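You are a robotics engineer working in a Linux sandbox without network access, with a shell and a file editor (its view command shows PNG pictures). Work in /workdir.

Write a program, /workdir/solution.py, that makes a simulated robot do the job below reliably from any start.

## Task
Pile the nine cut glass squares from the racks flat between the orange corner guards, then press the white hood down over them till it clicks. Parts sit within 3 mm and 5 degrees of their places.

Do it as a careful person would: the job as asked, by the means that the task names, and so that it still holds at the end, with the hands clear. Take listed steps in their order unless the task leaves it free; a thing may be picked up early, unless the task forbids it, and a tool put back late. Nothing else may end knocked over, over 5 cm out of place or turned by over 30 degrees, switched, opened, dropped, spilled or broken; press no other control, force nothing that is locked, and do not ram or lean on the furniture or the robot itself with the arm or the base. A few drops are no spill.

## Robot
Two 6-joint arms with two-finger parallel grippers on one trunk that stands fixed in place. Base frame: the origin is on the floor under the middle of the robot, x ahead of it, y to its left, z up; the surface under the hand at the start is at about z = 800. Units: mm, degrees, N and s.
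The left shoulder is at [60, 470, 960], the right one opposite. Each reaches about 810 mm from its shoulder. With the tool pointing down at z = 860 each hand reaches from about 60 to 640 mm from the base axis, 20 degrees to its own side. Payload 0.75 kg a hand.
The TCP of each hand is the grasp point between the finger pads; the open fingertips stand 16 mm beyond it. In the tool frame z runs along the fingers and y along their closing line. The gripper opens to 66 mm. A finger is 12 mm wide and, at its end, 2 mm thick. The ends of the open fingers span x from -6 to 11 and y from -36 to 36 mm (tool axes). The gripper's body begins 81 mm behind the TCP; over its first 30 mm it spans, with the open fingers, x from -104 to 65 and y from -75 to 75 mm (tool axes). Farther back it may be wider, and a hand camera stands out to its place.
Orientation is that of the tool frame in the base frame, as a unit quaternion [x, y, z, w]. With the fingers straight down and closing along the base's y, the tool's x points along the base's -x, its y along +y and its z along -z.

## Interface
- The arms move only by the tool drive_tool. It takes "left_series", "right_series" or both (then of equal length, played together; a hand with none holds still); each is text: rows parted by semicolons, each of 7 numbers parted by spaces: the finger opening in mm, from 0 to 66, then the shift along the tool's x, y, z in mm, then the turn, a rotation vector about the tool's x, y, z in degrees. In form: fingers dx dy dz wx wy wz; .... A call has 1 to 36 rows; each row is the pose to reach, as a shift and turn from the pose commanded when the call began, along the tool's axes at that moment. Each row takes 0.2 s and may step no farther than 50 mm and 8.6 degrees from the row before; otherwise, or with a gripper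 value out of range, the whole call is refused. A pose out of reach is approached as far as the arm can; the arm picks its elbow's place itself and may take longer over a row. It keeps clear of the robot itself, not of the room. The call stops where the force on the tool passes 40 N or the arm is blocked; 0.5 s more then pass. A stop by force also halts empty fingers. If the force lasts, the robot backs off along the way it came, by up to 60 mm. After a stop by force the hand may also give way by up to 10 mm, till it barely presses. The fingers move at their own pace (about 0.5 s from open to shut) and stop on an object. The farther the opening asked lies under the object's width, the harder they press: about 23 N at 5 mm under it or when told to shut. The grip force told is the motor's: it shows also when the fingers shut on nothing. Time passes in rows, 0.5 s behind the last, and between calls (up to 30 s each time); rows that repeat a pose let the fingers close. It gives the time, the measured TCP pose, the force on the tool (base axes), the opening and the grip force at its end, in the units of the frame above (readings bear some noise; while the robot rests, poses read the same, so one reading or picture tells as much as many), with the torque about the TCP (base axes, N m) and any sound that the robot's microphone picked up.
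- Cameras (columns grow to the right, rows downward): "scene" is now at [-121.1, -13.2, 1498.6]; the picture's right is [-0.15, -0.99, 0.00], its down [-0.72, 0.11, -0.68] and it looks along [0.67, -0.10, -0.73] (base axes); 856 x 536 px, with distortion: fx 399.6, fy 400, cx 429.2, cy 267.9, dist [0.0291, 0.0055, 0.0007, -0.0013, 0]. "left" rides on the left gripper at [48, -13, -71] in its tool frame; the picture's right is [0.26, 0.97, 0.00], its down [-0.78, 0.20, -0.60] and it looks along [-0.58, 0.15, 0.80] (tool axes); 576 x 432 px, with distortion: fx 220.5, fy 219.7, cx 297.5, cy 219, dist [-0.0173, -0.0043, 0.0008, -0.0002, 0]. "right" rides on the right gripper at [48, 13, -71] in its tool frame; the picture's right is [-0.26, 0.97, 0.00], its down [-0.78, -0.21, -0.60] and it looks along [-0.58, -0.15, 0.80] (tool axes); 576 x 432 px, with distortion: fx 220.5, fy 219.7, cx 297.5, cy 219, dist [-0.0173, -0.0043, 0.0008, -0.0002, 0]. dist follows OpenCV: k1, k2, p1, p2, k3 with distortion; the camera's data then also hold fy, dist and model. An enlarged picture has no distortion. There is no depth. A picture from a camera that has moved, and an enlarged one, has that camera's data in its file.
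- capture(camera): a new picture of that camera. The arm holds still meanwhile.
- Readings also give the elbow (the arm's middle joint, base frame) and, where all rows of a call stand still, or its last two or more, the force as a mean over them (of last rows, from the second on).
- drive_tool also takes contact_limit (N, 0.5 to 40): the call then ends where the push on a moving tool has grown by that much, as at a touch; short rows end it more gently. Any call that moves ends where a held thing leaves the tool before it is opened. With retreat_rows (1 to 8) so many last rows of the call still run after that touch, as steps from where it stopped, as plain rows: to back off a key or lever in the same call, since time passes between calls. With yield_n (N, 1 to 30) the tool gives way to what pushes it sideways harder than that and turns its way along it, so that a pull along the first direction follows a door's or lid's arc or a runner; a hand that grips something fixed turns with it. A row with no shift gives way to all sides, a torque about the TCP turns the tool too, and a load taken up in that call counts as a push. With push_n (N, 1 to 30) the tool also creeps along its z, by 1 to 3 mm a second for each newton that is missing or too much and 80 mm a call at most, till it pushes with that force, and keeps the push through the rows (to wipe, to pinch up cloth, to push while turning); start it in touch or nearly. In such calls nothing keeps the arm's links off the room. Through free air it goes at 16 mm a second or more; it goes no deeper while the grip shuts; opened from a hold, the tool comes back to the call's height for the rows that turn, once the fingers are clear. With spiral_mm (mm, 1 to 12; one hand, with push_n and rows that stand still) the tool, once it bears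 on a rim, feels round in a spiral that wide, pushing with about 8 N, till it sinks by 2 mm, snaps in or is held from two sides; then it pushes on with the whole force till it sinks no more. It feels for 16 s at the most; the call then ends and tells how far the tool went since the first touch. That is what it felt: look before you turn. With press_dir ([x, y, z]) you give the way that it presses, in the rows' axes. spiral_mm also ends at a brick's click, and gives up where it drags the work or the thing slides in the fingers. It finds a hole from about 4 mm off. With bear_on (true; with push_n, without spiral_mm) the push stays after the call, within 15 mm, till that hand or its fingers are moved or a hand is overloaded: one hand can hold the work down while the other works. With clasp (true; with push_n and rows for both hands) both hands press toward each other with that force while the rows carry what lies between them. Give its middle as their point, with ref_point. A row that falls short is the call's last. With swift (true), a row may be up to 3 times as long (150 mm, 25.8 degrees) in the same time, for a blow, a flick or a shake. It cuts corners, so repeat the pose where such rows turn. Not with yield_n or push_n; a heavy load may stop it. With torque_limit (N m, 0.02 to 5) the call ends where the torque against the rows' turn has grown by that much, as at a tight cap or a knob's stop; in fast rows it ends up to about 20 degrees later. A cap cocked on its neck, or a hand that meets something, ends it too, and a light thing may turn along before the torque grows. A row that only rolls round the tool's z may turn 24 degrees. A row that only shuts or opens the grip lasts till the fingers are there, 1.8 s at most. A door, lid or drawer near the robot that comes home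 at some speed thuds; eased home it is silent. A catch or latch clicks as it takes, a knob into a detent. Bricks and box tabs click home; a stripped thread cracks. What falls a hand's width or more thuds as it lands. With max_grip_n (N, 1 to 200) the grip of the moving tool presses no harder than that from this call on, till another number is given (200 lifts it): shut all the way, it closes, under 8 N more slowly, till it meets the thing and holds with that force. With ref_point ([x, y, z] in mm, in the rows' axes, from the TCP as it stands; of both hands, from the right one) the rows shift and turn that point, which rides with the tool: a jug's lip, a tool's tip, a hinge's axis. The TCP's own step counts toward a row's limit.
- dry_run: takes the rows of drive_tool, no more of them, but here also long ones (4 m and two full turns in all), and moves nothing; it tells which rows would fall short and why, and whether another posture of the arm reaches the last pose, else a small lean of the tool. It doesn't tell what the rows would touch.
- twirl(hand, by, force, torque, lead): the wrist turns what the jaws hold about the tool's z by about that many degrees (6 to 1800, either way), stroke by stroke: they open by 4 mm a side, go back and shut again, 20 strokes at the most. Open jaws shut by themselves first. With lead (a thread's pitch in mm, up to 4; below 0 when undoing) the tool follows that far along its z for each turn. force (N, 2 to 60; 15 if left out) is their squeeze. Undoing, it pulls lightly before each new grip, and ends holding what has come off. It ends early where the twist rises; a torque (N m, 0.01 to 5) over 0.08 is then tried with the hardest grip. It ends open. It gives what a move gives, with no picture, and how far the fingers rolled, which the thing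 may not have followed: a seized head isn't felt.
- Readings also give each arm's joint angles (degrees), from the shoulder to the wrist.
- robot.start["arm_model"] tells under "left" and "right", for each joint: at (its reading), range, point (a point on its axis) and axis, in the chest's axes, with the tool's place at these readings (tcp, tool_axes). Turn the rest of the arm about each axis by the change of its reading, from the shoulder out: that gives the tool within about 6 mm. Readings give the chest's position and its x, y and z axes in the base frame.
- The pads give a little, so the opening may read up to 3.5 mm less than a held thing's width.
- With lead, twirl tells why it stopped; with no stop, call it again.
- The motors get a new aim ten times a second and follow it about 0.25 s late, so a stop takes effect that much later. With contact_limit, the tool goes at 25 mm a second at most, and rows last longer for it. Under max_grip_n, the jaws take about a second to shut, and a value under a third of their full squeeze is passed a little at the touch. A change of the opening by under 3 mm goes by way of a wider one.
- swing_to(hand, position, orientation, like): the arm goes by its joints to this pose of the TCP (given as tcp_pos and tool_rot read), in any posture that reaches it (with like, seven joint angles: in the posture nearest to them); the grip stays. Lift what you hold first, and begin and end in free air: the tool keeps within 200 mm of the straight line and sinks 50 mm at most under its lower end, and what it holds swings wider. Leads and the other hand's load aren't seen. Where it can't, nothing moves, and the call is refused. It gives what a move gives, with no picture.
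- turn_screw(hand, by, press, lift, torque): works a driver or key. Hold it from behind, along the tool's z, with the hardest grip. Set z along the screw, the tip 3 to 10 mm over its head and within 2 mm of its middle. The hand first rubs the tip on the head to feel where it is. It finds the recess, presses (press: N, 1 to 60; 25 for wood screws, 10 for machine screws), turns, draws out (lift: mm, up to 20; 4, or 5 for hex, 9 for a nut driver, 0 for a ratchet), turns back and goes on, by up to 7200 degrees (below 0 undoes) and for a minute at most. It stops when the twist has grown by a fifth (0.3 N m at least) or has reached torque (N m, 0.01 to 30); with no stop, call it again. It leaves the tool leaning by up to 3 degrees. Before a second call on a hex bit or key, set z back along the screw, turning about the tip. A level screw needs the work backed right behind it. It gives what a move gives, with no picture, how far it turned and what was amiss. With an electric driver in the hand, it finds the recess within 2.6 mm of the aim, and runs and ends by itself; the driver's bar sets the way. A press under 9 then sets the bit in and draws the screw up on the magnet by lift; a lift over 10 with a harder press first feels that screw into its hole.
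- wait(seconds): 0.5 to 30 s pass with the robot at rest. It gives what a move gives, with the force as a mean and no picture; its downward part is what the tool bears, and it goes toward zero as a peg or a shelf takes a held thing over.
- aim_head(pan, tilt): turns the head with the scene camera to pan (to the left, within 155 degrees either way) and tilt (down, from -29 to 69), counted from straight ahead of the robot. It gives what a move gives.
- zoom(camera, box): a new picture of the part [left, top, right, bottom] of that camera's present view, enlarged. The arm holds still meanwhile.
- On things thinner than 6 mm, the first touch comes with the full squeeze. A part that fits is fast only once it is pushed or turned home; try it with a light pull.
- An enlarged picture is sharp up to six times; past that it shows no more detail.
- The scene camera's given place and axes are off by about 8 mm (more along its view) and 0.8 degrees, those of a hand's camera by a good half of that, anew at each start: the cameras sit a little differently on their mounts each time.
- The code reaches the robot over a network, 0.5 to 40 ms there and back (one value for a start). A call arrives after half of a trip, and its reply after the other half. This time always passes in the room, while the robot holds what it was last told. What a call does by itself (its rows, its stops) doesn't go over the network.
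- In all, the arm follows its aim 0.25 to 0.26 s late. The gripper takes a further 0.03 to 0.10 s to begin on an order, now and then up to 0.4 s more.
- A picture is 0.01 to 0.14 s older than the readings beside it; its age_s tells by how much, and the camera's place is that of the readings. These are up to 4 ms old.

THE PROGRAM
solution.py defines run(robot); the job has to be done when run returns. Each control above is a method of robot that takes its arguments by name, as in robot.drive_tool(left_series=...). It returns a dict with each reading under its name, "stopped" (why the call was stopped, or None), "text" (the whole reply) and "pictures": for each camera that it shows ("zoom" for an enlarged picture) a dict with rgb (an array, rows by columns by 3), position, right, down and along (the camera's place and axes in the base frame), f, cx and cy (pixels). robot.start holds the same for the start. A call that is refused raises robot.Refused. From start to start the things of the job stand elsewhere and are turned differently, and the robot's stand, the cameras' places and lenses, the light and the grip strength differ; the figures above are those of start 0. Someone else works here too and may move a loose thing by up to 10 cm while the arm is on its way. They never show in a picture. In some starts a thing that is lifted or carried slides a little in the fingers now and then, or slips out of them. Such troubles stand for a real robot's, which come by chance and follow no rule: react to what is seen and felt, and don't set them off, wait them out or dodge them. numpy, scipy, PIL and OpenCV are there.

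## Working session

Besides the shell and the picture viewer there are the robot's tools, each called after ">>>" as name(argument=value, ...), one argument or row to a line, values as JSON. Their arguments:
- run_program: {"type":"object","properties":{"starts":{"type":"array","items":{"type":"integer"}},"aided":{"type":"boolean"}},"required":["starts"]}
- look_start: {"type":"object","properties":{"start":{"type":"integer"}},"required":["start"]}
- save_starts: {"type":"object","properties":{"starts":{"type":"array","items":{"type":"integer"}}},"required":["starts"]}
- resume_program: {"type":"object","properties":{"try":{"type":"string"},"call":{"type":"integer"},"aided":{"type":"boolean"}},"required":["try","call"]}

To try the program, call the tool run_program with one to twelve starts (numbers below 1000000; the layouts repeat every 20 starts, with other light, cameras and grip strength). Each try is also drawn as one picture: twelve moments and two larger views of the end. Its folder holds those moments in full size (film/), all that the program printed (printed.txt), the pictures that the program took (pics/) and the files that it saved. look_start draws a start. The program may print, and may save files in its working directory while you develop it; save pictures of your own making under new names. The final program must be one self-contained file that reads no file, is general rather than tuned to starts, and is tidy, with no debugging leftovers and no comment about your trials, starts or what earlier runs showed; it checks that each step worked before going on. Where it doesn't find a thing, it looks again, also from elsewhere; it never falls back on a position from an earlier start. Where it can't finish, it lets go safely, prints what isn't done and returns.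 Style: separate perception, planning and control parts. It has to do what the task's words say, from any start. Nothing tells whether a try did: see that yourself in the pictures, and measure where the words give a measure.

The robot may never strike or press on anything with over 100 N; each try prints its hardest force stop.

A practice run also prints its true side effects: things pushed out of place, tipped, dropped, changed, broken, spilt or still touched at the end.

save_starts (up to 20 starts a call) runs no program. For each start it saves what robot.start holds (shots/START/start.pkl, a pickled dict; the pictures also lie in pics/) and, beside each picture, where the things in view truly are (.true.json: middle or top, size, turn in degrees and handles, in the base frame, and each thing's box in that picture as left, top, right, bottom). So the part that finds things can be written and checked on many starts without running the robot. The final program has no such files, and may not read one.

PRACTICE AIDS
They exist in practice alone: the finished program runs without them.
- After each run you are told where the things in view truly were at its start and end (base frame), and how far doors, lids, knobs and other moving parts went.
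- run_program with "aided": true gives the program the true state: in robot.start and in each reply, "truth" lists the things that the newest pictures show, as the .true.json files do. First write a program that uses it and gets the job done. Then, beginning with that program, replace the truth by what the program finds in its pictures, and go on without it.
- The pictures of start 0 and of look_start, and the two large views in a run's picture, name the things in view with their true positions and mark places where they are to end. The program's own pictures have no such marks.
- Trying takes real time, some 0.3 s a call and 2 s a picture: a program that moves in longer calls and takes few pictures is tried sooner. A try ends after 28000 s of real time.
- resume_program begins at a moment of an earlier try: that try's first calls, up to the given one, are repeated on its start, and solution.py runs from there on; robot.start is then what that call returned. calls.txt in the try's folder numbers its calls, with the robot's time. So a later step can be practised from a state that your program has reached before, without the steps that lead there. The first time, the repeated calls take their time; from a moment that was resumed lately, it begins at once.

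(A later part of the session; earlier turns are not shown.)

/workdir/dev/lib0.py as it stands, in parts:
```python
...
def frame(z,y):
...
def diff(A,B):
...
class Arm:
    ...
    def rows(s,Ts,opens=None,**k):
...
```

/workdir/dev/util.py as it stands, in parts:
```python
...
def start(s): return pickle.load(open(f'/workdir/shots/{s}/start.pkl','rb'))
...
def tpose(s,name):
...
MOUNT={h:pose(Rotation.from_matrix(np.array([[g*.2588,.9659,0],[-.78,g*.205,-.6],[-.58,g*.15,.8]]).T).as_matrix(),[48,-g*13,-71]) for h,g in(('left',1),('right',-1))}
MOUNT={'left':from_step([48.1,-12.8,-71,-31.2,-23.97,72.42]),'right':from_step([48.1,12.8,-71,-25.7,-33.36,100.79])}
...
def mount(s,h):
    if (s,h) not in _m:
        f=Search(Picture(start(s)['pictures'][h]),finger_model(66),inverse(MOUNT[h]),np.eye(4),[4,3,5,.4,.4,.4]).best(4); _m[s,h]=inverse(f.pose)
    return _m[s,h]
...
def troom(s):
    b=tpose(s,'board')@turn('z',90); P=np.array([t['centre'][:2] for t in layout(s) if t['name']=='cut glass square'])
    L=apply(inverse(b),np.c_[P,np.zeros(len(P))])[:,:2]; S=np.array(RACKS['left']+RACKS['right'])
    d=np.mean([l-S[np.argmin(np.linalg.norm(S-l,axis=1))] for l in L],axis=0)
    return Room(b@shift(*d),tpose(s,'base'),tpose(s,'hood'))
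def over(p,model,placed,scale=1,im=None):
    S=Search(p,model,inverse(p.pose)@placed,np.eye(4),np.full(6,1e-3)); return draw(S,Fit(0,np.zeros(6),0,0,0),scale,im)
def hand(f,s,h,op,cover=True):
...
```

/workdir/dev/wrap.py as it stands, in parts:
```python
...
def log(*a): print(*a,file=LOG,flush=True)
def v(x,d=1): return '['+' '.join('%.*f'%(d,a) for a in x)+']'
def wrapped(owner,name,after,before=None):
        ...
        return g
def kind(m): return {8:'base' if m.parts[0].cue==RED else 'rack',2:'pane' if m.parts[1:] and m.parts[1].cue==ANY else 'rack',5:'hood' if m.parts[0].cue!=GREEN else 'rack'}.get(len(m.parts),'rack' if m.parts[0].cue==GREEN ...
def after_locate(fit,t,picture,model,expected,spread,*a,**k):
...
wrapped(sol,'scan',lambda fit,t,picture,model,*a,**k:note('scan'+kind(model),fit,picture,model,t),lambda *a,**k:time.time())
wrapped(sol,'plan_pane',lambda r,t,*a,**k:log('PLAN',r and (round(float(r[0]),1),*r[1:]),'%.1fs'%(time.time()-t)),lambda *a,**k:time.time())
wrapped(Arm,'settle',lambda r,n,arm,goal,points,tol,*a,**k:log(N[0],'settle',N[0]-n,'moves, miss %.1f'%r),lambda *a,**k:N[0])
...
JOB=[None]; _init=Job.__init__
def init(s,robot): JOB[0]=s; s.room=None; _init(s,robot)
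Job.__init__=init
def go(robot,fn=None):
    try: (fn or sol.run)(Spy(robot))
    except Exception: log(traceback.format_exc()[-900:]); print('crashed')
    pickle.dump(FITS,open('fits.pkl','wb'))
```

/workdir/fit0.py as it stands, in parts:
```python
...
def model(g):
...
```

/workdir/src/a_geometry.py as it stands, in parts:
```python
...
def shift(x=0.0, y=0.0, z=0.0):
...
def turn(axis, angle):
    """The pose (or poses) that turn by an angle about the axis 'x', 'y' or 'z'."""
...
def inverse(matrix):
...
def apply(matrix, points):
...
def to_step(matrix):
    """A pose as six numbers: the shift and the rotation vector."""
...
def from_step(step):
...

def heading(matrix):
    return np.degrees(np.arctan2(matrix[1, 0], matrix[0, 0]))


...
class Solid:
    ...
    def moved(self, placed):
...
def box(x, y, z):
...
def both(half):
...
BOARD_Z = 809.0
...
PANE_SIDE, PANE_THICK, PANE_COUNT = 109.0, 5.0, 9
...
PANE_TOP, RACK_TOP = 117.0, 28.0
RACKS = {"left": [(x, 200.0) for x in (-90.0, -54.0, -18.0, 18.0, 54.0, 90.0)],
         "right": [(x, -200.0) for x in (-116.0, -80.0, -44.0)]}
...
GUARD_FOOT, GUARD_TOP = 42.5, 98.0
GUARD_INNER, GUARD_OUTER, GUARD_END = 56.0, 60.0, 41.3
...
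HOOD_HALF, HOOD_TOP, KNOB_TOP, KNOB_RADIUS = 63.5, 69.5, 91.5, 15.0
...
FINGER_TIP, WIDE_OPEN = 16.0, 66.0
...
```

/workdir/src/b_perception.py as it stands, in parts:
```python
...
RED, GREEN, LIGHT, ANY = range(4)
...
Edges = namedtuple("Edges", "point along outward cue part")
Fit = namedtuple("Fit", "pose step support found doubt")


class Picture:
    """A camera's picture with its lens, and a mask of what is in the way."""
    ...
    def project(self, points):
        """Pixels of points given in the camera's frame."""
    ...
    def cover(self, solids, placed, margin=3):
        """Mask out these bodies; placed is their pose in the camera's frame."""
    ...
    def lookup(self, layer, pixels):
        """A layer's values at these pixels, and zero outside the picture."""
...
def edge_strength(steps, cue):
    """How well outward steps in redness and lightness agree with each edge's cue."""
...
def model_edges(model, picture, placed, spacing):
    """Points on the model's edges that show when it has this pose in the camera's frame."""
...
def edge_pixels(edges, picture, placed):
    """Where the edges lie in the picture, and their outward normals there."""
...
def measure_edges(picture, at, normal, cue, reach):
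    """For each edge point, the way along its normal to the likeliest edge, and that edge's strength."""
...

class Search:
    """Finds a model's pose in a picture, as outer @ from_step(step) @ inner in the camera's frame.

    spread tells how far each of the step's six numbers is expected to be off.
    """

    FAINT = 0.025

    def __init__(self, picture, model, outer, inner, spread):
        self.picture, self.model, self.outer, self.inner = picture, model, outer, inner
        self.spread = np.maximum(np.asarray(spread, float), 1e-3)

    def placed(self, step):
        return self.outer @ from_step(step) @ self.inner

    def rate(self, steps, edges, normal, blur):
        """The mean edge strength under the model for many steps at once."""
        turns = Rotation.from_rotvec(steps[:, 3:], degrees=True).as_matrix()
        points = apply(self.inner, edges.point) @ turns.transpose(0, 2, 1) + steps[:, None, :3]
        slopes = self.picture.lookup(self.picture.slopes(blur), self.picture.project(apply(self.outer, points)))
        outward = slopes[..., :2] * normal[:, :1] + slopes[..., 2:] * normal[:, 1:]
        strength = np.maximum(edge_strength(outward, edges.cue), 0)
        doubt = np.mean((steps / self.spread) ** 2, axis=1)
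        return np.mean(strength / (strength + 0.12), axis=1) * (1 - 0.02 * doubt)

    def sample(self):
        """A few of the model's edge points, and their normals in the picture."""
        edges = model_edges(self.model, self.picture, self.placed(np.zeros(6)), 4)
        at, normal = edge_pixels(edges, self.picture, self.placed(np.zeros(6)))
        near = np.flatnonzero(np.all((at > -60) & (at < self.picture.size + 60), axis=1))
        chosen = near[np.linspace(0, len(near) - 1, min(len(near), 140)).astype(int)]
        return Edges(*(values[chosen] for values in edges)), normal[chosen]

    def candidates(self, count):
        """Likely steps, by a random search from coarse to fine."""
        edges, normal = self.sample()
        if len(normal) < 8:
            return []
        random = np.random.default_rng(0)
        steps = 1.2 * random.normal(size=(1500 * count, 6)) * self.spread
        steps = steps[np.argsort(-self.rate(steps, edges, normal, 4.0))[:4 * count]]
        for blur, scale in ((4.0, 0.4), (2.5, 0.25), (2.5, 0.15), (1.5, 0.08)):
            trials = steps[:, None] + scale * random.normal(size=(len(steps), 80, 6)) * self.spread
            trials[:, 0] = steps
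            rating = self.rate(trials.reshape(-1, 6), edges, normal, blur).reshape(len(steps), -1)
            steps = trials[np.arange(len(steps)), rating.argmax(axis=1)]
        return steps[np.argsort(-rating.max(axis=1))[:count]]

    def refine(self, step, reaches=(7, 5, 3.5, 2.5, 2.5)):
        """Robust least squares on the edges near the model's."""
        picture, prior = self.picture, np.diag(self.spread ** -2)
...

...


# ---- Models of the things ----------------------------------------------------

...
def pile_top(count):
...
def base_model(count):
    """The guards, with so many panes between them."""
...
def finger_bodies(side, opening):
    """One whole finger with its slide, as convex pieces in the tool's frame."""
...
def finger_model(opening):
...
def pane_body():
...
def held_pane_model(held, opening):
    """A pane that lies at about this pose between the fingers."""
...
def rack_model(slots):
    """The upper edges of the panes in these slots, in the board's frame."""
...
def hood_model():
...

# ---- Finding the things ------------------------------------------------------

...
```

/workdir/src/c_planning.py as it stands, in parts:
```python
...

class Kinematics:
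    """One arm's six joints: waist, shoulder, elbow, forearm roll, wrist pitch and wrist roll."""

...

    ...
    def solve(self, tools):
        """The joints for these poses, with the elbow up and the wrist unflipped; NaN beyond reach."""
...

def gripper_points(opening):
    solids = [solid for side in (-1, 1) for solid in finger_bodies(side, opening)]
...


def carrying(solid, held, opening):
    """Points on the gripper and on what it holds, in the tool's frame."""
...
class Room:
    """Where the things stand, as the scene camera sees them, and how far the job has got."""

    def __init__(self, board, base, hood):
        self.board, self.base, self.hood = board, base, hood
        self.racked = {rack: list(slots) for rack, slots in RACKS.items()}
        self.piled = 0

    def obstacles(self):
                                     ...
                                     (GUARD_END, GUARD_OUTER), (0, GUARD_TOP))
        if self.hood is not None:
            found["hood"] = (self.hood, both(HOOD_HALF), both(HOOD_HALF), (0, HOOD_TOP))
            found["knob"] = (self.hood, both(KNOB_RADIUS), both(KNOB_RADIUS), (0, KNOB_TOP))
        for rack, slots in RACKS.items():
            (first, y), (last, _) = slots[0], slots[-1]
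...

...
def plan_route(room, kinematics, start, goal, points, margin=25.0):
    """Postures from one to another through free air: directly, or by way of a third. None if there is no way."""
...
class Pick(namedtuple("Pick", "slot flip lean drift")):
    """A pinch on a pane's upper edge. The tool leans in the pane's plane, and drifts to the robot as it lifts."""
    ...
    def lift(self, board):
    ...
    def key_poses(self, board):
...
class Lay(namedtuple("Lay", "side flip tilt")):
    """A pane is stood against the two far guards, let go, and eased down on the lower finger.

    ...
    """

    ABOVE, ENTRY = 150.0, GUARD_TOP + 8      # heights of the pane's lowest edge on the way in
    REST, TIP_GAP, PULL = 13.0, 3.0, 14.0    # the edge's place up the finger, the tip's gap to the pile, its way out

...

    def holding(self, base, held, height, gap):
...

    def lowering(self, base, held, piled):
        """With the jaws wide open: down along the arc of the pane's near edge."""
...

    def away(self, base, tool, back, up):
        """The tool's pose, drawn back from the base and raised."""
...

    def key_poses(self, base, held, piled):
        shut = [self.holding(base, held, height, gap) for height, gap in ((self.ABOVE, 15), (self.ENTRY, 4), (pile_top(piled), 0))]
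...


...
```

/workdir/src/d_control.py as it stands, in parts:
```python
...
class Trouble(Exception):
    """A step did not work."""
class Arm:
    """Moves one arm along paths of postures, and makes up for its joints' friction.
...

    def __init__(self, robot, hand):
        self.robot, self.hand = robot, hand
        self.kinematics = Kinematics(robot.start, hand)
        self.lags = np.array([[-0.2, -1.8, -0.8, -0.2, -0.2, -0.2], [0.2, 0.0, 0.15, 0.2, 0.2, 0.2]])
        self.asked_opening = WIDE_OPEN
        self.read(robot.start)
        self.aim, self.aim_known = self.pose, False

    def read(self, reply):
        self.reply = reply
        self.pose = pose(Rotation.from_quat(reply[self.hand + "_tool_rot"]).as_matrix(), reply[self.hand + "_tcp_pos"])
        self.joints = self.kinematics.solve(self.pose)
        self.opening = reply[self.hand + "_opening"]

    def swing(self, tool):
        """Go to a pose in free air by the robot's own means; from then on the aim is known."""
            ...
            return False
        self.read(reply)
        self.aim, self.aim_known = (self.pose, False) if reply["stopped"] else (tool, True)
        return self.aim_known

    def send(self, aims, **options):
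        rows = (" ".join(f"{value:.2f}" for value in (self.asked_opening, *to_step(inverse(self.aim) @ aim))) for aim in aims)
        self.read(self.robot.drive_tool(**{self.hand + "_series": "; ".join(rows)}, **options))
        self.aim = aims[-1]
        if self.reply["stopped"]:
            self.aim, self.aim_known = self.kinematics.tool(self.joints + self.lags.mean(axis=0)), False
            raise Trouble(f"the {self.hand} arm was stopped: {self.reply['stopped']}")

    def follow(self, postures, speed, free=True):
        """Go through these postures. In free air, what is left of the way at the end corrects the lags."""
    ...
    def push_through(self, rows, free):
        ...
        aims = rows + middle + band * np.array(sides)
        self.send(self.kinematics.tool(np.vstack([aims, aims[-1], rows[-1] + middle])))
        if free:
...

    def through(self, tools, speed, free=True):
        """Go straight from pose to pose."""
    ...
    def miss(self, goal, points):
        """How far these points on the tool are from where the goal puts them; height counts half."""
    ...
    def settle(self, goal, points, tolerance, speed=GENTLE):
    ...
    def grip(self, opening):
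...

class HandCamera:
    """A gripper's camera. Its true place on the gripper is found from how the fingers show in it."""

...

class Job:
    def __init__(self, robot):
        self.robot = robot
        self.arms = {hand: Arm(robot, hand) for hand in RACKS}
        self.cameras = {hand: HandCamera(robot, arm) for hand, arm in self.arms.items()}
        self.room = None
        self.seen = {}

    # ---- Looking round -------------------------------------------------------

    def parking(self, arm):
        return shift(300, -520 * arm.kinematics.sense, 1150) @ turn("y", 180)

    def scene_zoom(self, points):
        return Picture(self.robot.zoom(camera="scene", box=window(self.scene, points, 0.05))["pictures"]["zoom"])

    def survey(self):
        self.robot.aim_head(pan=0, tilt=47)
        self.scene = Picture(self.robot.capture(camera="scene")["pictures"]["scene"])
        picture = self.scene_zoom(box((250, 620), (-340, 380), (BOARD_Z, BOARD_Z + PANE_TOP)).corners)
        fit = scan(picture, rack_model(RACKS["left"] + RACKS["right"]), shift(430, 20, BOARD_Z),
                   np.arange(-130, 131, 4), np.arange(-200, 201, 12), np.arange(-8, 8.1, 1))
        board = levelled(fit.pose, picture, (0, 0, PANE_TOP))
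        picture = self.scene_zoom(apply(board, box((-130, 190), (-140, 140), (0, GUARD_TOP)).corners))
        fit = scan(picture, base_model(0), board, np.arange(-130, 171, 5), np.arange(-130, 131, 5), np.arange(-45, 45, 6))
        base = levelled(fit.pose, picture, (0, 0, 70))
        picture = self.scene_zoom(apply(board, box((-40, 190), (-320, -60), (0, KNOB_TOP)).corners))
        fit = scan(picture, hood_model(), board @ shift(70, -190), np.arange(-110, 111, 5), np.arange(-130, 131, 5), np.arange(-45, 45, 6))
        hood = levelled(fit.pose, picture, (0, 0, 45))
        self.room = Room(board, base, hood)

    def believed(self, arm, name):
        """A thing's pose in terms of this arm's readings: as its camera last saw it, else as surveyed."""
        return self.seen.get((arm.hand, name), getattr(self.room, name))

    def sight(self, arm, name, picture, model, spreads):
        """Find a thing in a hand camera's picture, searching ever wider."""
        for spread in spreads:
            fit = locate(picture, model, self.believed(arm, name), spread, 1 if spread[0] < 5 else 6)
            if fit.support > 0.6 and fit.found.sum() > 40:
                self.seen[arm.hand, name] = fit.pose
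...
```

View /workdir/pics/m.png

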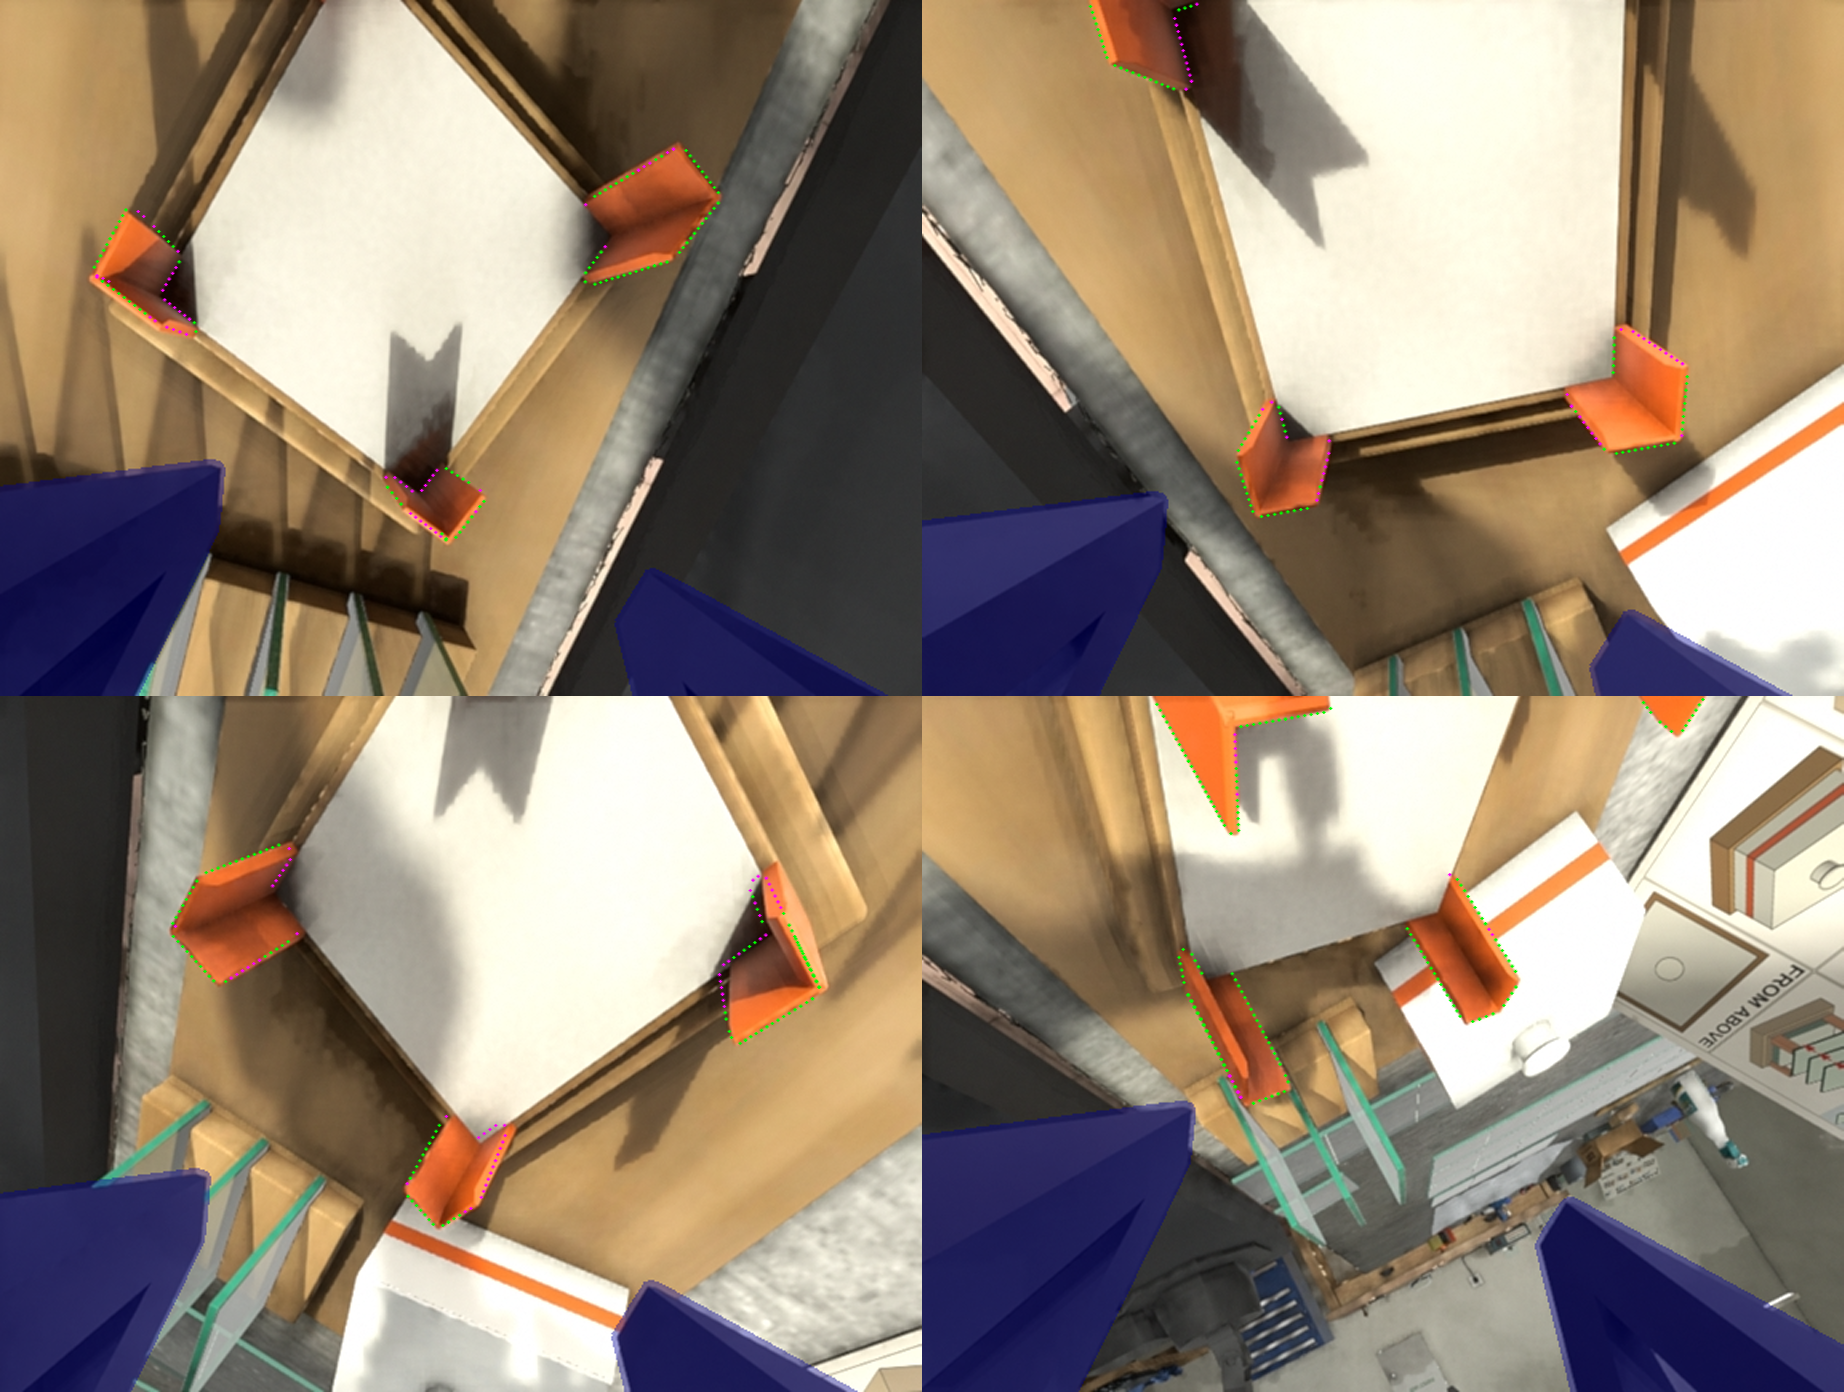

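```bash
cd /workdir; python3 - <<'P'
a=open('src/a_geometry.py').read(); b=open('src/b_perception.py').read(); c=open('src/c_planning.py').read()
kin=c[c.index('class Kinematics'):c.index('def gripper_points')]
c=c.replace(kin,'')
a=a.rstrip()+'\n\n\n'+kin.rstrip()+'\n'
a=a.replace('''def heading(matrix):''','''def tool_reading(reply, hand):
    return pose(Rotation.from_quat(reply[hand + "_tool_rot"]).as_matrix(), reply[hand + "_tcp_pos"])


def heading(matrix):''')
old=b[b.index('class Search:'):b.index('# ---- Models of the things')]
new='''class Search:
    """Finds a model in a picture, near the pose in the camera's frame at which it is expected.

    The model is moved by a step of six numbers about its middle; doubt is the covariance of that step.
    """

    FAINT, PIXEL_NOISE = 0.025, 2.0

    def __init__(self, picture, model, expected, doubt):
        self.picture, self.model = picture, model
        self.outer, self.inner = expected @ middle_of(model), inverse(middle_of(model))
        self.doubt, self.prior = doubt, np.linalg.inv(doubt)

    def placed(self, step):
        return self.outer @ from_step(step) @ self.inner

    def surprise(self, steps):
        return np.sum(steps @ self.prior * steps, axis=-1)

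    def sample(self):
        """A few of the model's edge points, and their normals in the picture."""
        edges = model_edges(self.model, self.picture, self.placed(np.zeros(6)), 4)
        at, normal = edge_pixels(edges, self.picture, self.placed(np.zeros(6)))
        near = np.flatnonzero(np.all((at > -60) & (at < self.picture.size + 60), axis=1))
        chosen = near[np.linspace(0, len(near) - 1, min(len(near), 140)).astype(int)]
        return Edges(*(values[chosen] for values in edges)), normal[chosen]

    def rate(self, steps, edges, normal, blur):
        """The mean edge strength under the model for many steps at once."""
        turns = Rotation.from_rotvec(steps[:, 3:], degrees=True).as_matrix()
        points = apply(self.inner, edges.point) @ turns.transpose(0, 2, 1) + steps[:, None, :3]
        slopes = self.picture.lookup(self.picture.slopes(blur), self.picture.project(apply(self.outer, points)))
        outward = slopes[..., :2] * normal[:, :1] + slopes[..., 2:] * normal[:, 1:]
        strength = np.maximum(edge_strength(outward, edges.cue), 0)
        return np.mean(strength / (strength + 0.12), axis=1) * (1 - 0.003 * self.surprise(steps))

    def candidates(self, count):
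        """Likely steps, by a random search from coarse to fine."""
        edges, normal = self.sample()
        if len(normal) < 8:
            return []
        random = np.random.default_rng(0)
        draw = lambda *shape: random.normal(size=(*shape, 6)) @ np.linalg.cholesky(self.doubt).T
        steps = 1.3 * draw(1500 * count)
        steps = steps[np.argsort(-self.rate(steps, edges, normal, 4.0))[:4 * count]]
        for blur, scale in ((4.0, 0.4), (2.5, 0.25), (2.5, 0.15), (1.5, 0.08)):
            trials = steps[:, None] + scale * draw(len(steps), 80)
            trials[:, 0] = steps
            rating = self.rate(trials.reshape(-1, 6), edges, normal, blur).reshape(len(steps), -1)
            steps = trials[np.arange(len(steps)), rating.argmax(axis=1)]
        return steps[np.argsort(-rating.max(axis=1))[:count]]

    def refine(self, step, reaches=(8, 6, 4, 3, 2.5)):
        """Robust least squares on the edges near the model's."""
        picture, parts = self.picture, len(self.model.parts)
        for reach in reaches:
            edges = model_edges(self.model, picture, self.placed(step), 4)
            at, normal = edge_pixels(edges, picture, self.placed(step))
            shown = picture.lookup(picture.clear, at) > 0
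            if shown.sum() < 8:
                return Fit(self.placed(step), step, self.doubt, np.zeros(parts, int), np.zeros(parts, int))
            edges, at, normal = Edges(*(values[shown] for values in edges)), at[shown], normal[shown]
            offset, strength = measure_edges(picture, at, normal, edges.cue, reach)
            moves = np.column_stack([
                np.sum((picture.project(apply(self.placed(step + 0.01 * axis), edges.point)) - at) * normal, axis=1)
                for axis in np.eye(6)]) / 0.01
            trust = np.where(strength > self.FAINT, strength / (strength + 0.06), 0) / self.PIXEL_NOISE ** 2
            change = np.zeros(6)
            for scale in np.linspace(reach, max(reach / 4, 1.0), 6):
                weight = trust / (1 + ((offset - moves @ change) / scale) ** 2) ** 2
                normal_matrix = moves.T @ (moves * weight[:, None]) + self.prior
                change = np.linalg.solve(normal_matrix, moves.T @ (weight * offset) - self.prior @ step)
            step = step + change
        agree = (trust > 0) & (np.abs(offset - moves @ change) < 1.2)
        self.last = edges, at, normal, offset, agree, weight
        return Fit(self.placed(step), step, np.linalg.inv(normal_matrix),
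                   np.bincount(edges.part[agree], minlength=parts), np.bincount(edges.part, minlength=parts))

    def best(self, tries):
        fits = [self.refine(step) for step in [np.zeros(6), *(self.candidates(tries) if tries else [])]]
        return max(fits, key=lambda fit: fit.found.sum() * fit.support - self.surprise(fit.step))


def middle_of(model):
    return shift(*np.mean([part.solid.corners.mean(axis=0) for part in model.parts], axis=0))


def spread(*deviations):
    """The covariance of independent errors."""
    return np.diag(np.square(np.hstack(deviations), dtype=float))


'''
b=b.replace(old,new)
b=b.replace('''Fit = namedtuple("Fit", "pose step support found doubt")
''','''

class Fit(namedtuple("Fit", "pose step doubt found sought")):
    """A model's pose in the camera's frame; found and sought count the edge points of each part."""

    @property
    def support(self):
        return self.found.sum() / max(self.sought.sum(), 1)
''')
b=b[:b.index('# ---- Finding the things')]+'''# ---- Keeping track -----------------------------------------------------------

class Belief:
    """A Kalman filter over named groups of numbers: the robot's errors and the places of the things."""

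    def __init__(self):
        self.values, self.doubt, self.groups = np.zeros(0), np.zeros((0, 0)), {}

    def __getitem__(self, name):
        return self.values[self.groups[name]]

    def put(self, name, values, doubt):
        """Begin a group, or begin it anew."""
        if name not in self.groups:
            self.groups[name] = slice(len(self.values), len(self.values) + len(values))
            self.values, self.doubt = np.pad(self.values, (0, len(values))), np.pad(self.doubt, (0, len(values)))
        group = self.groups[name]
        self.doubt[group, :] = self.doubt[:, group] = 0
        self.values[group], self.doubt[group, group] = values, doubt

    def loosen(self, name, doubt):
        self.doubt[self.groups[name], self.groups[name]] += doubt

    def place(self, name):
        """The pose of a thing that stands on the board."""
        x, y, yaw = self[name]
        return shift(x, y, self["level"][0]) @ turn("z", yaw)

    def observe(self, picture, model, expect, slop, enough):
        """Fit a model where expect() puts it in the camera's frame, and learn from the fit if it is good enough."""
        middle = middle_of(model)
        back, slopes = inverse(expect() @ middle), []
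        for nudge in 0.01 * np.eye(len(self.values)):
            self.values += nudge
            slopes.append(to_step(back @ expect() @ middle) / 0.01)
            self.values -= nudge
        slopes = np.transpose(slopes)
        doubt = slopes @ self.doubt @ slopes.T + slop
        width = np.sqrt(np.trace(doubt[:3, :3]))
        fit = Search(picture, model, expect(), doubt).best(int(np.clip(width / 3, 1, 8)))
        if not enough(fit):
            return None
        gain = self.doubt @ slopes.T @ np.linalg.inv(doubt)
        self.values += gain @ fit.step
        self.doubt -= gain @ (doubt - fit.doubt) @ gain.T
        return fit


def clear_fit(fit):
    return fit.support > 0.55 and fit.found.sum() >= 40


class Camera:
    """Takes pictures, and finds things in them."""

    SLOP = spread(0.5, 0.5, 0.7, 0.25, 0.25, 0.2)

    def __init__(self, robot, belief, name, mount_doubt):
        self.robot, self.belief, self.name = robot, belief, name
        self.whole = Picture(robot.start["pictures"][name])
        belief.put((name, "mount"), np.zeros(6), mount_doubt)

    def pose(self, picture):
        """Where the camera truly was."""
        return picture.pose @ from_step(self.belief[self.name, "mount"])

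    def capture(self):
        self.whole = Picture(self.robot.capture(camera=self.name)["pictures"][self.name])
        return self.whole

    def zoom(self, points, pad=0.08):
        """An enlarged picture of these points; the camera must stand as for the last capture."""
        size = self.whole.size
        pixels = np.clip(self.whole.project(apply(inverse(self.pose(self.whole)), points)), 0, size)
        low, high = pixels.min(axis=0), pixels.max(axis=0)
        part = size * np.clip(np.max((high - low) / size) * (1 + 2 * pad), 1 / 6, 1)
        corner = np.clip((low + high - part) / 2, 0, size - part)
        window = [int(round(value)) for value in (*corner, *(corner + part))]
        return Picture(self.robot.zoom(camera=self.name, box=window)["pictures"]["zoom"])

    def sight(self, picture, name, model):
        """Find a thing near its believed place and update the belief; None if it does not show there."""
        return self.belief.observe(picture, model, lambda: inverse(self.pose(picture)) @ self.belief.place(name),
                                   self.SLOP, clear_fit)

    def find(self, picture, model, expected, doubt, tries=3):
        """The fit of a model near a pose, with its pose in the robot's frame."""
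        fit = Search(picture, model, inverse(self.pose(picture)) @ expected, doubt).best(tries)
        return fit._replace(pose=self.pose(picture) @ fit.pose)


class SceneCamera(Camera):
    def __init__(self, robot, belief):
        super().__init__(robot, belief, "scene", spread(7, 7, 12, 0.8, 0.8, 0.8))

    def aim(self, pan, tilt):
        self.robot.aim_head(pan=pan, tilt=tilt)
        self.capture()

    def scan(self, picture, name, model, centre, xs, ys, yaws):
        """Find a thing at any of these offsets and turns from a pose, and believe it there."""
        steps = np.array([(x, y, 0) for x in xs for y in ys], float)
        guesses = []
        for yaw in yaws:
            search = Search(picture, model, inverse(self.pose(picture)) @ centre @ turn("z", yaw), 1e12 * np.eye(6))
            rating = search.rate(np.pad(apply(turn("z", -yaw), steps), ((0, 0), (0, 3))), *search.sample(), 4.0)
            guesses += [(rating[k], *steps[k, :2], yaw) for k in np.argsort(-rating)[:20]]
        places, fits = [], []
        for _, x, y, yaw in sorted(guesses, reverse=True):
            if len(places) < 4 and all(np.hypot(x - a, y - b) > 20 for a, b in places):
                places.append((x, y))
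                fits.append(self.find(picture, model, centre @ shift(x, y) @ turn("z", yaw), spread(8, 8, 8, 1, 1, 2), 1))
        best = max(fits, key=lambda fit: fit.found.sum() * fit.support)
        if not clear_fit(best):
            return None
        return self.adopt(picture, name, model, best)

    def adopt(self, picture, name, model, fit):
        """Believe a thing on the board's level, in the line of sight of this fit."""
        middle = middle_of(model)[:3, 3]
        eye, seen = self.pose(picture)[:3, 3], apply(fit.pose, middle)
        seen = eye + (seen - eye) * (self.belief["level"][0] + middle[2] - eye[2]) / (seen[2] - eye[2])
        x, y, _ = seen - apply(turn("z", heading(fit.pose)), middle)
        self.belief.put(name, (x, y, heading(fit.pose)), spread(20, 20, 3))
        return self.sight(picture, name, model)


class HandCamera(Camera):
    """A gripper's camera. Its true place on the gripper is found from how the fingers show in it."""

    def __init__(self, robot, belief, hand):
        super().__init__(robot, belief, hand, spread(4, 4, 5, 0.45, 0.45, 0.45))
        self.kinematics = Kinematics(robot.start, hand)
        self.given = inverse(tool_reading(robot.start, hand)) @ self.whole.pose
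        belief.put((hand, "joints"), np.zeros(6), spread([1.3] * 6))

    @property
    def mount(self):
        return self.given @ from_step(self.belief[self.name, "mount"])

    def tool(self, picture):
        joints = self.kinematics.solve(picture.pose @ inverse(self.given))
        return self.kinematics.tool(joints + self.belief[self.name, "joints"])

    def pose(self, picture):
        return self.tool(picture) @ self.mount

    def calibrate(self, picture, opening):
        return self.belief.observe(picture, finger_model(opening), lambda: inverse(self.mount),
                                   spread(0.3, 0.3, 0.4, 0.2, 0.2, 0.2), clear_fit)

    def hide(self, picture, opening, solids=()):
        """Mask the fingers, and these bodies in the tool's frame."""
        fingers = [body for side in (-1, 1) for body in finger_bodies(side, opening)]
        picture.cover(fingers + list(solids), inverse(self.mount))
        return picture

    def sight(self, picture, name, model):
        self.belief.loosen((self.name, "joints"), spread([0.04] * 6))
        return super().sight(picture, name, model)

    def find_held(self, picture, model, held, doubt):
        """The fit of something between the fingers, with its pose in the tool's frame."""
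        fit = Search(picture, model, inverse(self.mount) @ held, doubt).best(3)
        return fit._replace(pose=self.mount @ fit.pose)


def outline(placed, half, top):
    """The corners of an upright square thing."""
    return apply(placed, box(both(half), both(half), (0, top)).corners)
'''
c=c.replace('''    """Where the things stand, as the scene camera sees them, and how far the job has got."""

    def __init__(self, board, base, hood):
        self.board, self.base, self.hood = board, base, hood
        self.racked = {rack: list(slots) for rack, slots in RACKS.items()}
        self.piled = 0
''','''    """Where the things are believed to stand, and how far the job has got."""

    def __init__(self, belief):
        self.belief = belief
        self.racked = {rack: list(slots) for rack, slots in RACKS.items()}
        self.piled = 0

    board = property(lambda self: self.belief.place("board"))
    base = property(lambda self: self.belief.place("base"))
    hood = property(lambda self: self.belief.place("hood"))
''')
c=c.replace('''        if self.hood is not None:
            found["hood"] = (self.hood, both(HOOD_HALF), both(HOOD_HALF), (0, HOOD_TOP))
            found["knob"] = (self.hood, both(KNOB_RADIUS), both(KNOB_RADIUS), (0, KNOB_TOP))
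''','''        found["hood"] = (self.hood, both(HOOD_HALF), both(HOOD_HALF), (0, HOOD_TOP))
        found["knob"] = (self.hood, both(KNOB_RADIUS), both(KNOB_RADIUS), (0, KNOB_TOP))
''')
c=c.replace('''    ABOVE, ENTRY = 150.0, GUARD_TOP + 8 ''','''    ABOVE, ENTRY = 140.0, GUARD_TOP + 8 ''')
c=c.replace('''    def lowering(self''','''    def viewing(self, base, held, camera):
        """A pose from which the camera at this place on the tool sees all four guards beside the pane."""
        below = -1 if self.flip == 0 else 1
        spot = (-10, 80 * below, 190) if below * camera[1] > 0 else (12, 108 * below, 190)
        tool = self.holding(base, held, 0, 0)
        tool = shift(*(apply(base, (0, 0, 70)) - apply(tool, spot))) @ tool
        lowest = apply(inverse(base) @ tool @ held, (0, 0, PANE_SIDE))[2]
        return shift(z=shortfall(lowest, self.ABOVE + 10)) @ tool

    def lowering(self''')
old=c[c.index('    def key_poses(self, base, held, piled):'):]
new='''    def key_poses(self, base, held, piled, camera):
        shut = [self.holding(base, held, height, gap) for height, gap in ((self.ABOVE, 8), (self.ENTRY, 4), (pile_top(piled), 0))]
        arc = self.lowering(base, held, piled)
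        out = [self.away(base, arc[-1], self.PULL, up) for up in (0, 90)]
        return np.array([self.viewing(base, held, camera), *shut, *arc[[5, -1]], *out])


def shortfall(value, wanted):
    return max(wanted - value, 0.0)


def rate_picks(room, kinematics, slot):
    """The feasible pinches on a pane, each with its cost and its last posture."""
    fingers = gripper_points(Pick.OPENING)
    for flip, lean, drift in itertools.product((0, 180), (0, -15, 15, -30, 30, -45, 45), (0, 70)):
        pick = Pick(slot, flip, lean, drift)
        joints = kinematics.solve(pick.key_poses(room.board))
        slack = kinematics.slack(joints).min()
        if slack < 2 or np.abs(np.diff(joints, axis=0)).max() > 60:
            continue
        skip = [("pane", slot)]
        clearance = min(room.clearance(kinematics, joints[:3], fingers, skip).min(),
                        room.clearance(kinematics, joints[3:], carrying(pane_body(), pick.held, PANE_THICK), skip).min())
        if clearance > 6:
            yield 2 * shortfall(slack, 16) + abs(lean) / 3 + drift / 35 + shortfall(clearance, 10), pick, joints[-1]


def rate_lays(room, kinematics, held, camera):
    """The feasible ways to lay a pane that is held so, each with its cost and its first posture."""
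    shut, wide = carrying(pane_body(), held, PANE_THICK), gripper_points(WIDE_OPEN)
    for side, flip, tilt in itertools.product((0, 90, 180, 270), (0, 180), (38, 45, 52, 60, 66, 72)):
        lay = Lay(side, flip, tilt)
        joints = kinematics.solve(lay.key_poses(room.base, held, room.piled, camera))
        slack = kinematics.slack(joints).min()
        if slack < 2 or np.abs(np.diff(joints, axis=0)).max() > 60:
            continue
        clearance = min(room.clearance(kinematics, joints[:4], shut, ("plinth", "guard")).min(),
                        room.clearance(kinematics, joints[3:], wide, ("plinth",)).min())
        if clearance > 6:
            yield 2 * shortfall(slack, 16) + abs(tilt - 60) / 3 + 1.5 * shortfall(clearance, 18), lay, joints[0]


def plan_pane(room, kinematics, camera, slot):
    """The best pick and lay of one pane by one arm, with their cost; None if there is none."""
    lays, plans = {}, []
    for cost, pick, lifted in rate_picks(room, kinematics, slot):
        if pick.lean not in lays:
            lays[pick.lean] = list(rate_lays(room, kinematics, pick.held, camera))
        plans += [(cost + more + np.abs(above - lifted).max() / 40, pick, lay) for more, lay, above in lays[pick.lean]]
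    return min(plans, default=None)
'''
c=c.replace(old,new)
for n,s in(('a_geometry',a),('b_perception',b),('c_planning',c)): open(f'src/{n}.py','w').write(s)

d=open('src/d_control.py').read()
d=d.replace('''    def __init__(self, robot, hand):
        self.robot, self.hand = robot, hand
        self.kinematics = Kinematics(robot.start, hand)
''','''    def __init__(self, robot, belief, hand):
        self.robot, self.belief, self.hand = robot, belief, hand
        self.camera = HandCamera(robot, belief, hand)
        self.kinematics = self.camera.kinematics
''')
d=d.replace('''        self.read(robot.start)
        self.aim, self.aim_known = self.pose, False

    def read(self, reply):
        self.reply = reply
        self.pose = pose(Rotation.from_quat(reply[self.hand + "_tool_rot"]).as_matrix(), reply[self.hand + "_tcp_pos"])
        self.joints = self.kinematics.solve(self.pose)
        self.opening = reply[self.hand + "_opening"]
''','''        self.reply = robot.start
        self.aim, self.aim_known = self.reading, False

    reading = property(lambda self: tool_reading(self.reply, self.hand))
    opening = property(lambda self: self.reply[self.hand + "_opening"])
    offsets = property(lambda self: self.belief[self.hand, "joints"])
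    joints = property(lambda self: self.kinematics.solve(self.reading) + self.offsets)
    pose = property(lambda self: self.kinematics.tool(self.joints))
''')
d=d.replace('''        self.read(reply)
        self.aim, self.aim_known = (self.pose, False) if''','''        self.reply = reply
        self.aim, self.aim_known = (self.reading, False) if''')
d=d.replace('''self.read(self.robot.drive_tool(**{self.hand + "_series": "; ".join(rows)}, **options))''','''self.reply = self.robot.drive_tool(**{self.hand + "_series": "; ".join(rows)}, **options)''')
d=d.replace('''self.kinematics.tool(self.joints + self.lags.mean(axis=0)), False''','''self.kinematics.tool(self.joints - self.offsets + self.lags.mean(axis=0)), False''')
d=d.replace('''np.vstack([aims, aims[-1], rows[-1] + middle])))''','''np.vstack([aims, aims[-1], rows[-1] + middle]) - self.offsets))''')
d=d[:d.index('class HandCamera:')]+'''class Job:
    def __init__(self, robot):
        self.robot = robot
        self.belief = Belief()
        self.belief.put("level", [BOARD_Z], spread(1.5))
        self.room = Room(self.belief)
        self.scene = SceneCamera(robot, self.belief)
        self.arms = {hand: Arm(robot, self.belief, hand) for hand in RACKS}

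    # ---- Looking round -------------------------------------------------------

    def parking(self, arm):
        return shift(300, -520 * arm.kinematics.sense, 1150) @ turn("y", 180)

    def survey(self):
        scene, room = self.scene, self.room
        scene.aim(0, 47)
        picture = scene.zoom(box((250, 620), (-340, 380), (BOARD_Z, BOARD_Z + PANE_TOP)).corners, 0.04)
        scene.scan(picture, "board", rack_model(RACKS["left"] + RACKS["right"]), shift(430, 20, BOARD_Z),
                   np.arange(-130, 131, 4), np.arange(-200, 201, 12), np.arange(-8, 8.1, 1))
        picture = scene.zoom(apply(room.board, box((-130, 190), (-140, 140), (0, GUARD_TOP)).corners), 0.04)
        scene.scan(picture, "base", base_model(0), room.board, np.arange(-130, 171, 5), np.arange(-130, 131, 5), np.arange(-45, 45, 6))
        picture = scene.zoom(apply(room.board, box((-40, 190), (-320, -60), (0, KNOB_TOP)).corners), 0.04)
        scene.scan(picture, "hood", hood_model(), room.board @ shift(70, -190), np.arange(-110, 111, 5), np.arange(-130, 131, 5), np.arange(-45, 45, 6))

    # ---- Moving --------------------------------------------------------------

    def travel(self, arm, tool, points):
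        route = plan_route(self.room, arm.kinematics, arm.joints, arm.kinematics.solve(tool), points)
        if route is None:
            raise Trouble(f"there is no free way for the {arm.hand} arm")
        arm.follow(route, arm.FAST)

    # ---- The panes -----------------------------------------------------------

    def take_pane(self, arm, pick, rack):
        room, camera = self.room, arm.camera
        tips = [(x, 0, FINGER_TIP) for x in both(20)]
        for back in (110, 50)[len(room.racked[rack]) < len(RACKS[rack]):]:
            self.travel(arm, pick.tool(room.board, back), gripper_points(WIDE_OPEN))
            if not camera.sight(camera.hide(camera.capture(), arm.opening), "board", rack_model(room.racked[rack])):
                raise Trouble("no rack")
        arm.grip(pick.OPENING)
        arm.settle(pick.tool(room.board, 32), tips, 2.5)
        arm.settle(pick.tool(room.board), tips, 1.2)
        arm.grip(0)
        if not 2 < arm.opening < 7:
            raise Trouble("the fingers shut on no pane")
        room.racked[rack].remove(pick.slot)
        arm.through(pick.lift(room.board), arm.GENTLE)

    def see_pane_and_base(self, arm, held, enlarge):
        camera = arm.camera
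        picture = camera.capture()
        held = camera.find_held(picture, held_pane_model(held, arm.opening), held, spread(4, 0.5, 4, 0.7, 3, 0.7)).pose
        if enlarge:
            picture = camera.zoom(outline(self.room.base, GUARD_OUTER, GUARD_TOP))
        camera.sight(camera.hide(picture, arm.opening, [pane_body().moved(held)]), "base", base_model(self.room.piled))
        return held

    def lay_pane(self, arm, lay, held):
        room, piled = self.room, self.room.piled
        view = lay.viewing(room.base, held, arm.camera.mount[:3, 3])
        self.travel(arm, view, carrying(pane_body(), held, PANE_THICK))
        held = self.see_pane_and_base(arm, held, True)
        corners = apply(held, [(x, 0, PANE_SIDE) for x in both(PANE_SIDE / 2)])
        arm.through([lay.holding(room.base, held, lay.ABOVE, 8), lay.holding(room.base, held, lay.ENTRY, 4)], arm.GENTLE)
        for _ in range(4):
            arm.settle(lay.holding(room.base, held, lay.ENTRY, 4), corners, 1.0)
            held = self.see_pane_and_base(arm, held, False)
            if arm.miss(lay.holding(room.base, held, lay.ENTRY, 4), corners) < 1.6:
                break
        arm.through([lay.holding(room.base, held, pile_top(piled) + 4, 3), lay.holding(room.base, held, pile_top(piled), 0.5)], arm.SLOW, False)
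        arm.grip(WIDE_OPEN)
        arc = lay.lowering(room.base, held, piled)
        arm.through(arc, arm.GENTLE, False)
        arm.through([lay.away(room.base, arc[-1], lay.PULL, 0)], arm.SLOW / 2, False)
        arm.through([lay.away(room.base, arc[-1], lay.PULL, 90), view], arm.FAST)
        room.piled += 1
        self.belief.loosen("base", spread(2, 2, 1))
        arm.camera.capture()
        picture = arm.camera.zoom(outline(self.room.base, GUARD_OUTER, GUARD_TOP))
        arm.camera.sight(arm.camera.hide(picture, arm.opening), "base", base_model(self.room.piled))

    def pile_panes(self):
        for rack in RACKS:
            arm = self.arms[rack]
            while self.room.racked[rack]:
                _, pick, lay = plan_pane(self.room, arm.kinematics, arm.camera.mount[:3, 3], self.room.racked[rack][0])
                self.take_pane(arm, pick, rack)
                self.lay_pane(arm, lay, pick.held)
            self.travel(arm, self.parking(arm), gripper_points(WIDE_OPEN))

    def do(self):
        for arm in self.arms.values():
            arm.camera.calibrate(arm.camera.whole, arm.opening)
            arm.swing(self.parking(arm))
        self.survey()
        self.pile_panes()


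def run(robot):
    Job(robot).do()
'''
open('src/d_control.py','w').write(d)

u=open('dev/util.py').read()
u=u.replace("S=Search(p,model,inverse(p.pose)@placed,np.eye(4),np.full(6,1e-3))","S=Search(p,model,placed,spread([1e-3]*6))")
u=u.replace("Search(Picture(start(s)['pictures'][h]),finger_model(66),inverse(MOUNT[h]),np.eye(4),[4,3,5,.4,.4,.4])","Search(Picture(start(s)['pictures'][h]),finger_model(66),inverse(MOUNT[h]),spread(4,3,5,.4,.4,.4))")
u=u.replace("    return Room(b@shift(*d),tpose(s,'base'),tpose(s,'hood'))","    B=Belief(); B.put('level',[809],spread(1))\n    for n,p in(('board',b@shift(*d)),('base',tpose(s,'base')),('hood',tpose(s,'hood'))): B.put(n,(p[0,3],p[1,3],heading(p)),spread(1,1,1))\n    return Room(B)")
open('dev/util.py','w').write(u)
w=open('dev/wrap.py').read()
old=w[w.index('def kind(m)'):w.index("wrapped(sol,'plan_pane'")]
w=w.replace(old,'''def kind(m): return {'finger':m.parts[0].cue==ANY and len(m.parts)==2,'hood':m.parts[0].cue!=GREEN and m.parts[0].solid.corners[:,0].max()>62,'base':m.parts[0].cue==RED,'pane':m.parts[-1].cue==ANY,'rack':True}
def after_best(fit,t,S,*a):
    if sys._getframe(3).f_code.co_name=='scan': return
    name=[k for k,x in kind(S.model).items() if x][0]
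    log(N[0],name,v(fit.step),'sup %.2f/%d'%(fit.support,fit.sought.sum()),'z2 %.0f'%S.surprise(fit.step),'prior',v(np.sqrt(np.diag(S.doubt))),'%.1fs'%(time.time()-t))
    cv2.imwrite('o%03d_%s.jpg'%(N[0],name),over(S.picture,S.model,fit.pose))
    FITS.append(dict(n=N[0],name=name,given=S.picture.pose,f=S.picture.focal[0],pose=fit.pose,expected=S.placed(np.zeros(6)),doubt=S.doubt,clear=np.packbits(S.picture.clear),piled=JOB[0].room.piled,support=fit.support))
wrapped(Search,'best',after_best,lambda *a,**k:time.time())
''')
w=w.replace("JOB[0]=s; s.room=None; _init","JOB[0]=s; _init")
w=w.replace("    pickle.dump(FITS","    for k in JOB[0].belief.groups: log(k,v(JOB[0].belief[k]))\n    pickle.dump(FITS")
open('dev/wrap.py','w').write(w)
P
./build.sh
cat > solution.py <<'P'
import sys; sys.path.insert(0,'/workdir/dev')
from wrap import *
def extra(r,c,arm,*a,**k):
    if sys._getframe(2).f_code.co_name=='lay_pane' and JOB[0].room.piled<1: arm.camera.capture()
wrapped(Arm,'through',extra); wrapped(Arm,'grip',extra)
def check(r,c,job,arm,*a):
    if job.room.piled: job.scene.zoom(outline(job.room.base,80,110))
wrapped(Job,'take_pane',check)
def run(robot): go(robot)
P
```

```text
(no output)
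```

>>> run_program(
  starts=[11],
  aided=true,
)

```text
start 11: the program ran to its end; ended at 447 s after 238 calls; force stops 0; side effects: none; picture: runs/016_start11/film.png
truly, at the start (base frame, mm): square packing base middle [357.0, 78.0, 858.0], turned -108.0 degrees; cut glass square middle [289.0, 262.0, 871.0], turned -90.0 degrees; cut glass square middle [325.0, 262.0, 871.0], turned -90.0 degrees; cut glass square middle [361.0, 262.0, 871.0], turned -90.0 degrees; cut glass square middle [397.0, 262.0, 871.0], turned -90.0 degrees; cut glass square middle [433.0, 262.0, 871.0], turned -90.0 degrees; cut glass square middle [469.0, 262.0, 871.0], turned -90.0 degrees; cut glass square middle [263.0, -138.0, 871.0], turned -90.0 degrees; cut glass square middle [299.0, -138.0, 871.0], turned -90.0 degrees; cut glass square middle [335.0, -138.0, 871.0], turned -90.0 degrees; white packing hood middle [456.0, -117.0, 855.0], turned 14.0 degrees; packing board middle [379.0, 62.0, 818.0], turned -90.0 degrees; top square of the stack middle [625.0, 315.0, 973.0], turned -89.0 degrees; stacked glass square middle [627.0, 315.0, 968.0], turned -90.0 degrees; stacked glass square middle [624.0, 317.0, 963.0], turned -90.0 degrees; stacked glass square middle [624.0, 316.0, 958.0], turned -90.0 degrees
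truly, at the end (base frame, mm): square packing base middle [357.0, 78.0, 858.0], turned -108.0 degrees; cut glass square middle [358.0, 78.0, 856.0], turned -108.0 degrees; cut glass square middle [358.0, 78.0, 861.0], turned -108.0 degrees; cut glass square middle [358.0, 78.0, 866.0], turned -108.0 degrees; cut glass square middle [358.0, 78.0, 871.0], turned -108.0 degrees; cut glass square middle [358.0, 78.0, 876.0], turned -108.0 degrees; cut glass square middle [359.0, 78.0, 881.0], turned -108.0 degrees; cut glass square middle [358.0, 79.0, 886.0], turned -18.0 degrees; cut glass square middle [359.0, 79.0, 891.0], turned -18.0 degrees; cut glass square middle [359.0, 79.0, 896.0], turned -18.0 degrees; white packing hood middle [456.0, -117.0, 855.0], turned 14.0 degrees; single glass square middle [258.0, -517.0, 802.0], turned -83.0 degrees; first square of the single glass strip middle [252.0, -347.0, 802.0], turned -91.0 degrees; second square of the single glass strip middle [361.0, -349.0, 802.0], turned -91.0 degrees; top square of the stack middle [625.0, 315.0, 973.0], turned -89.0 degrees; stacked glass square middle [624.0, 317.0, 963.0], turned -90.0 degrees
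```

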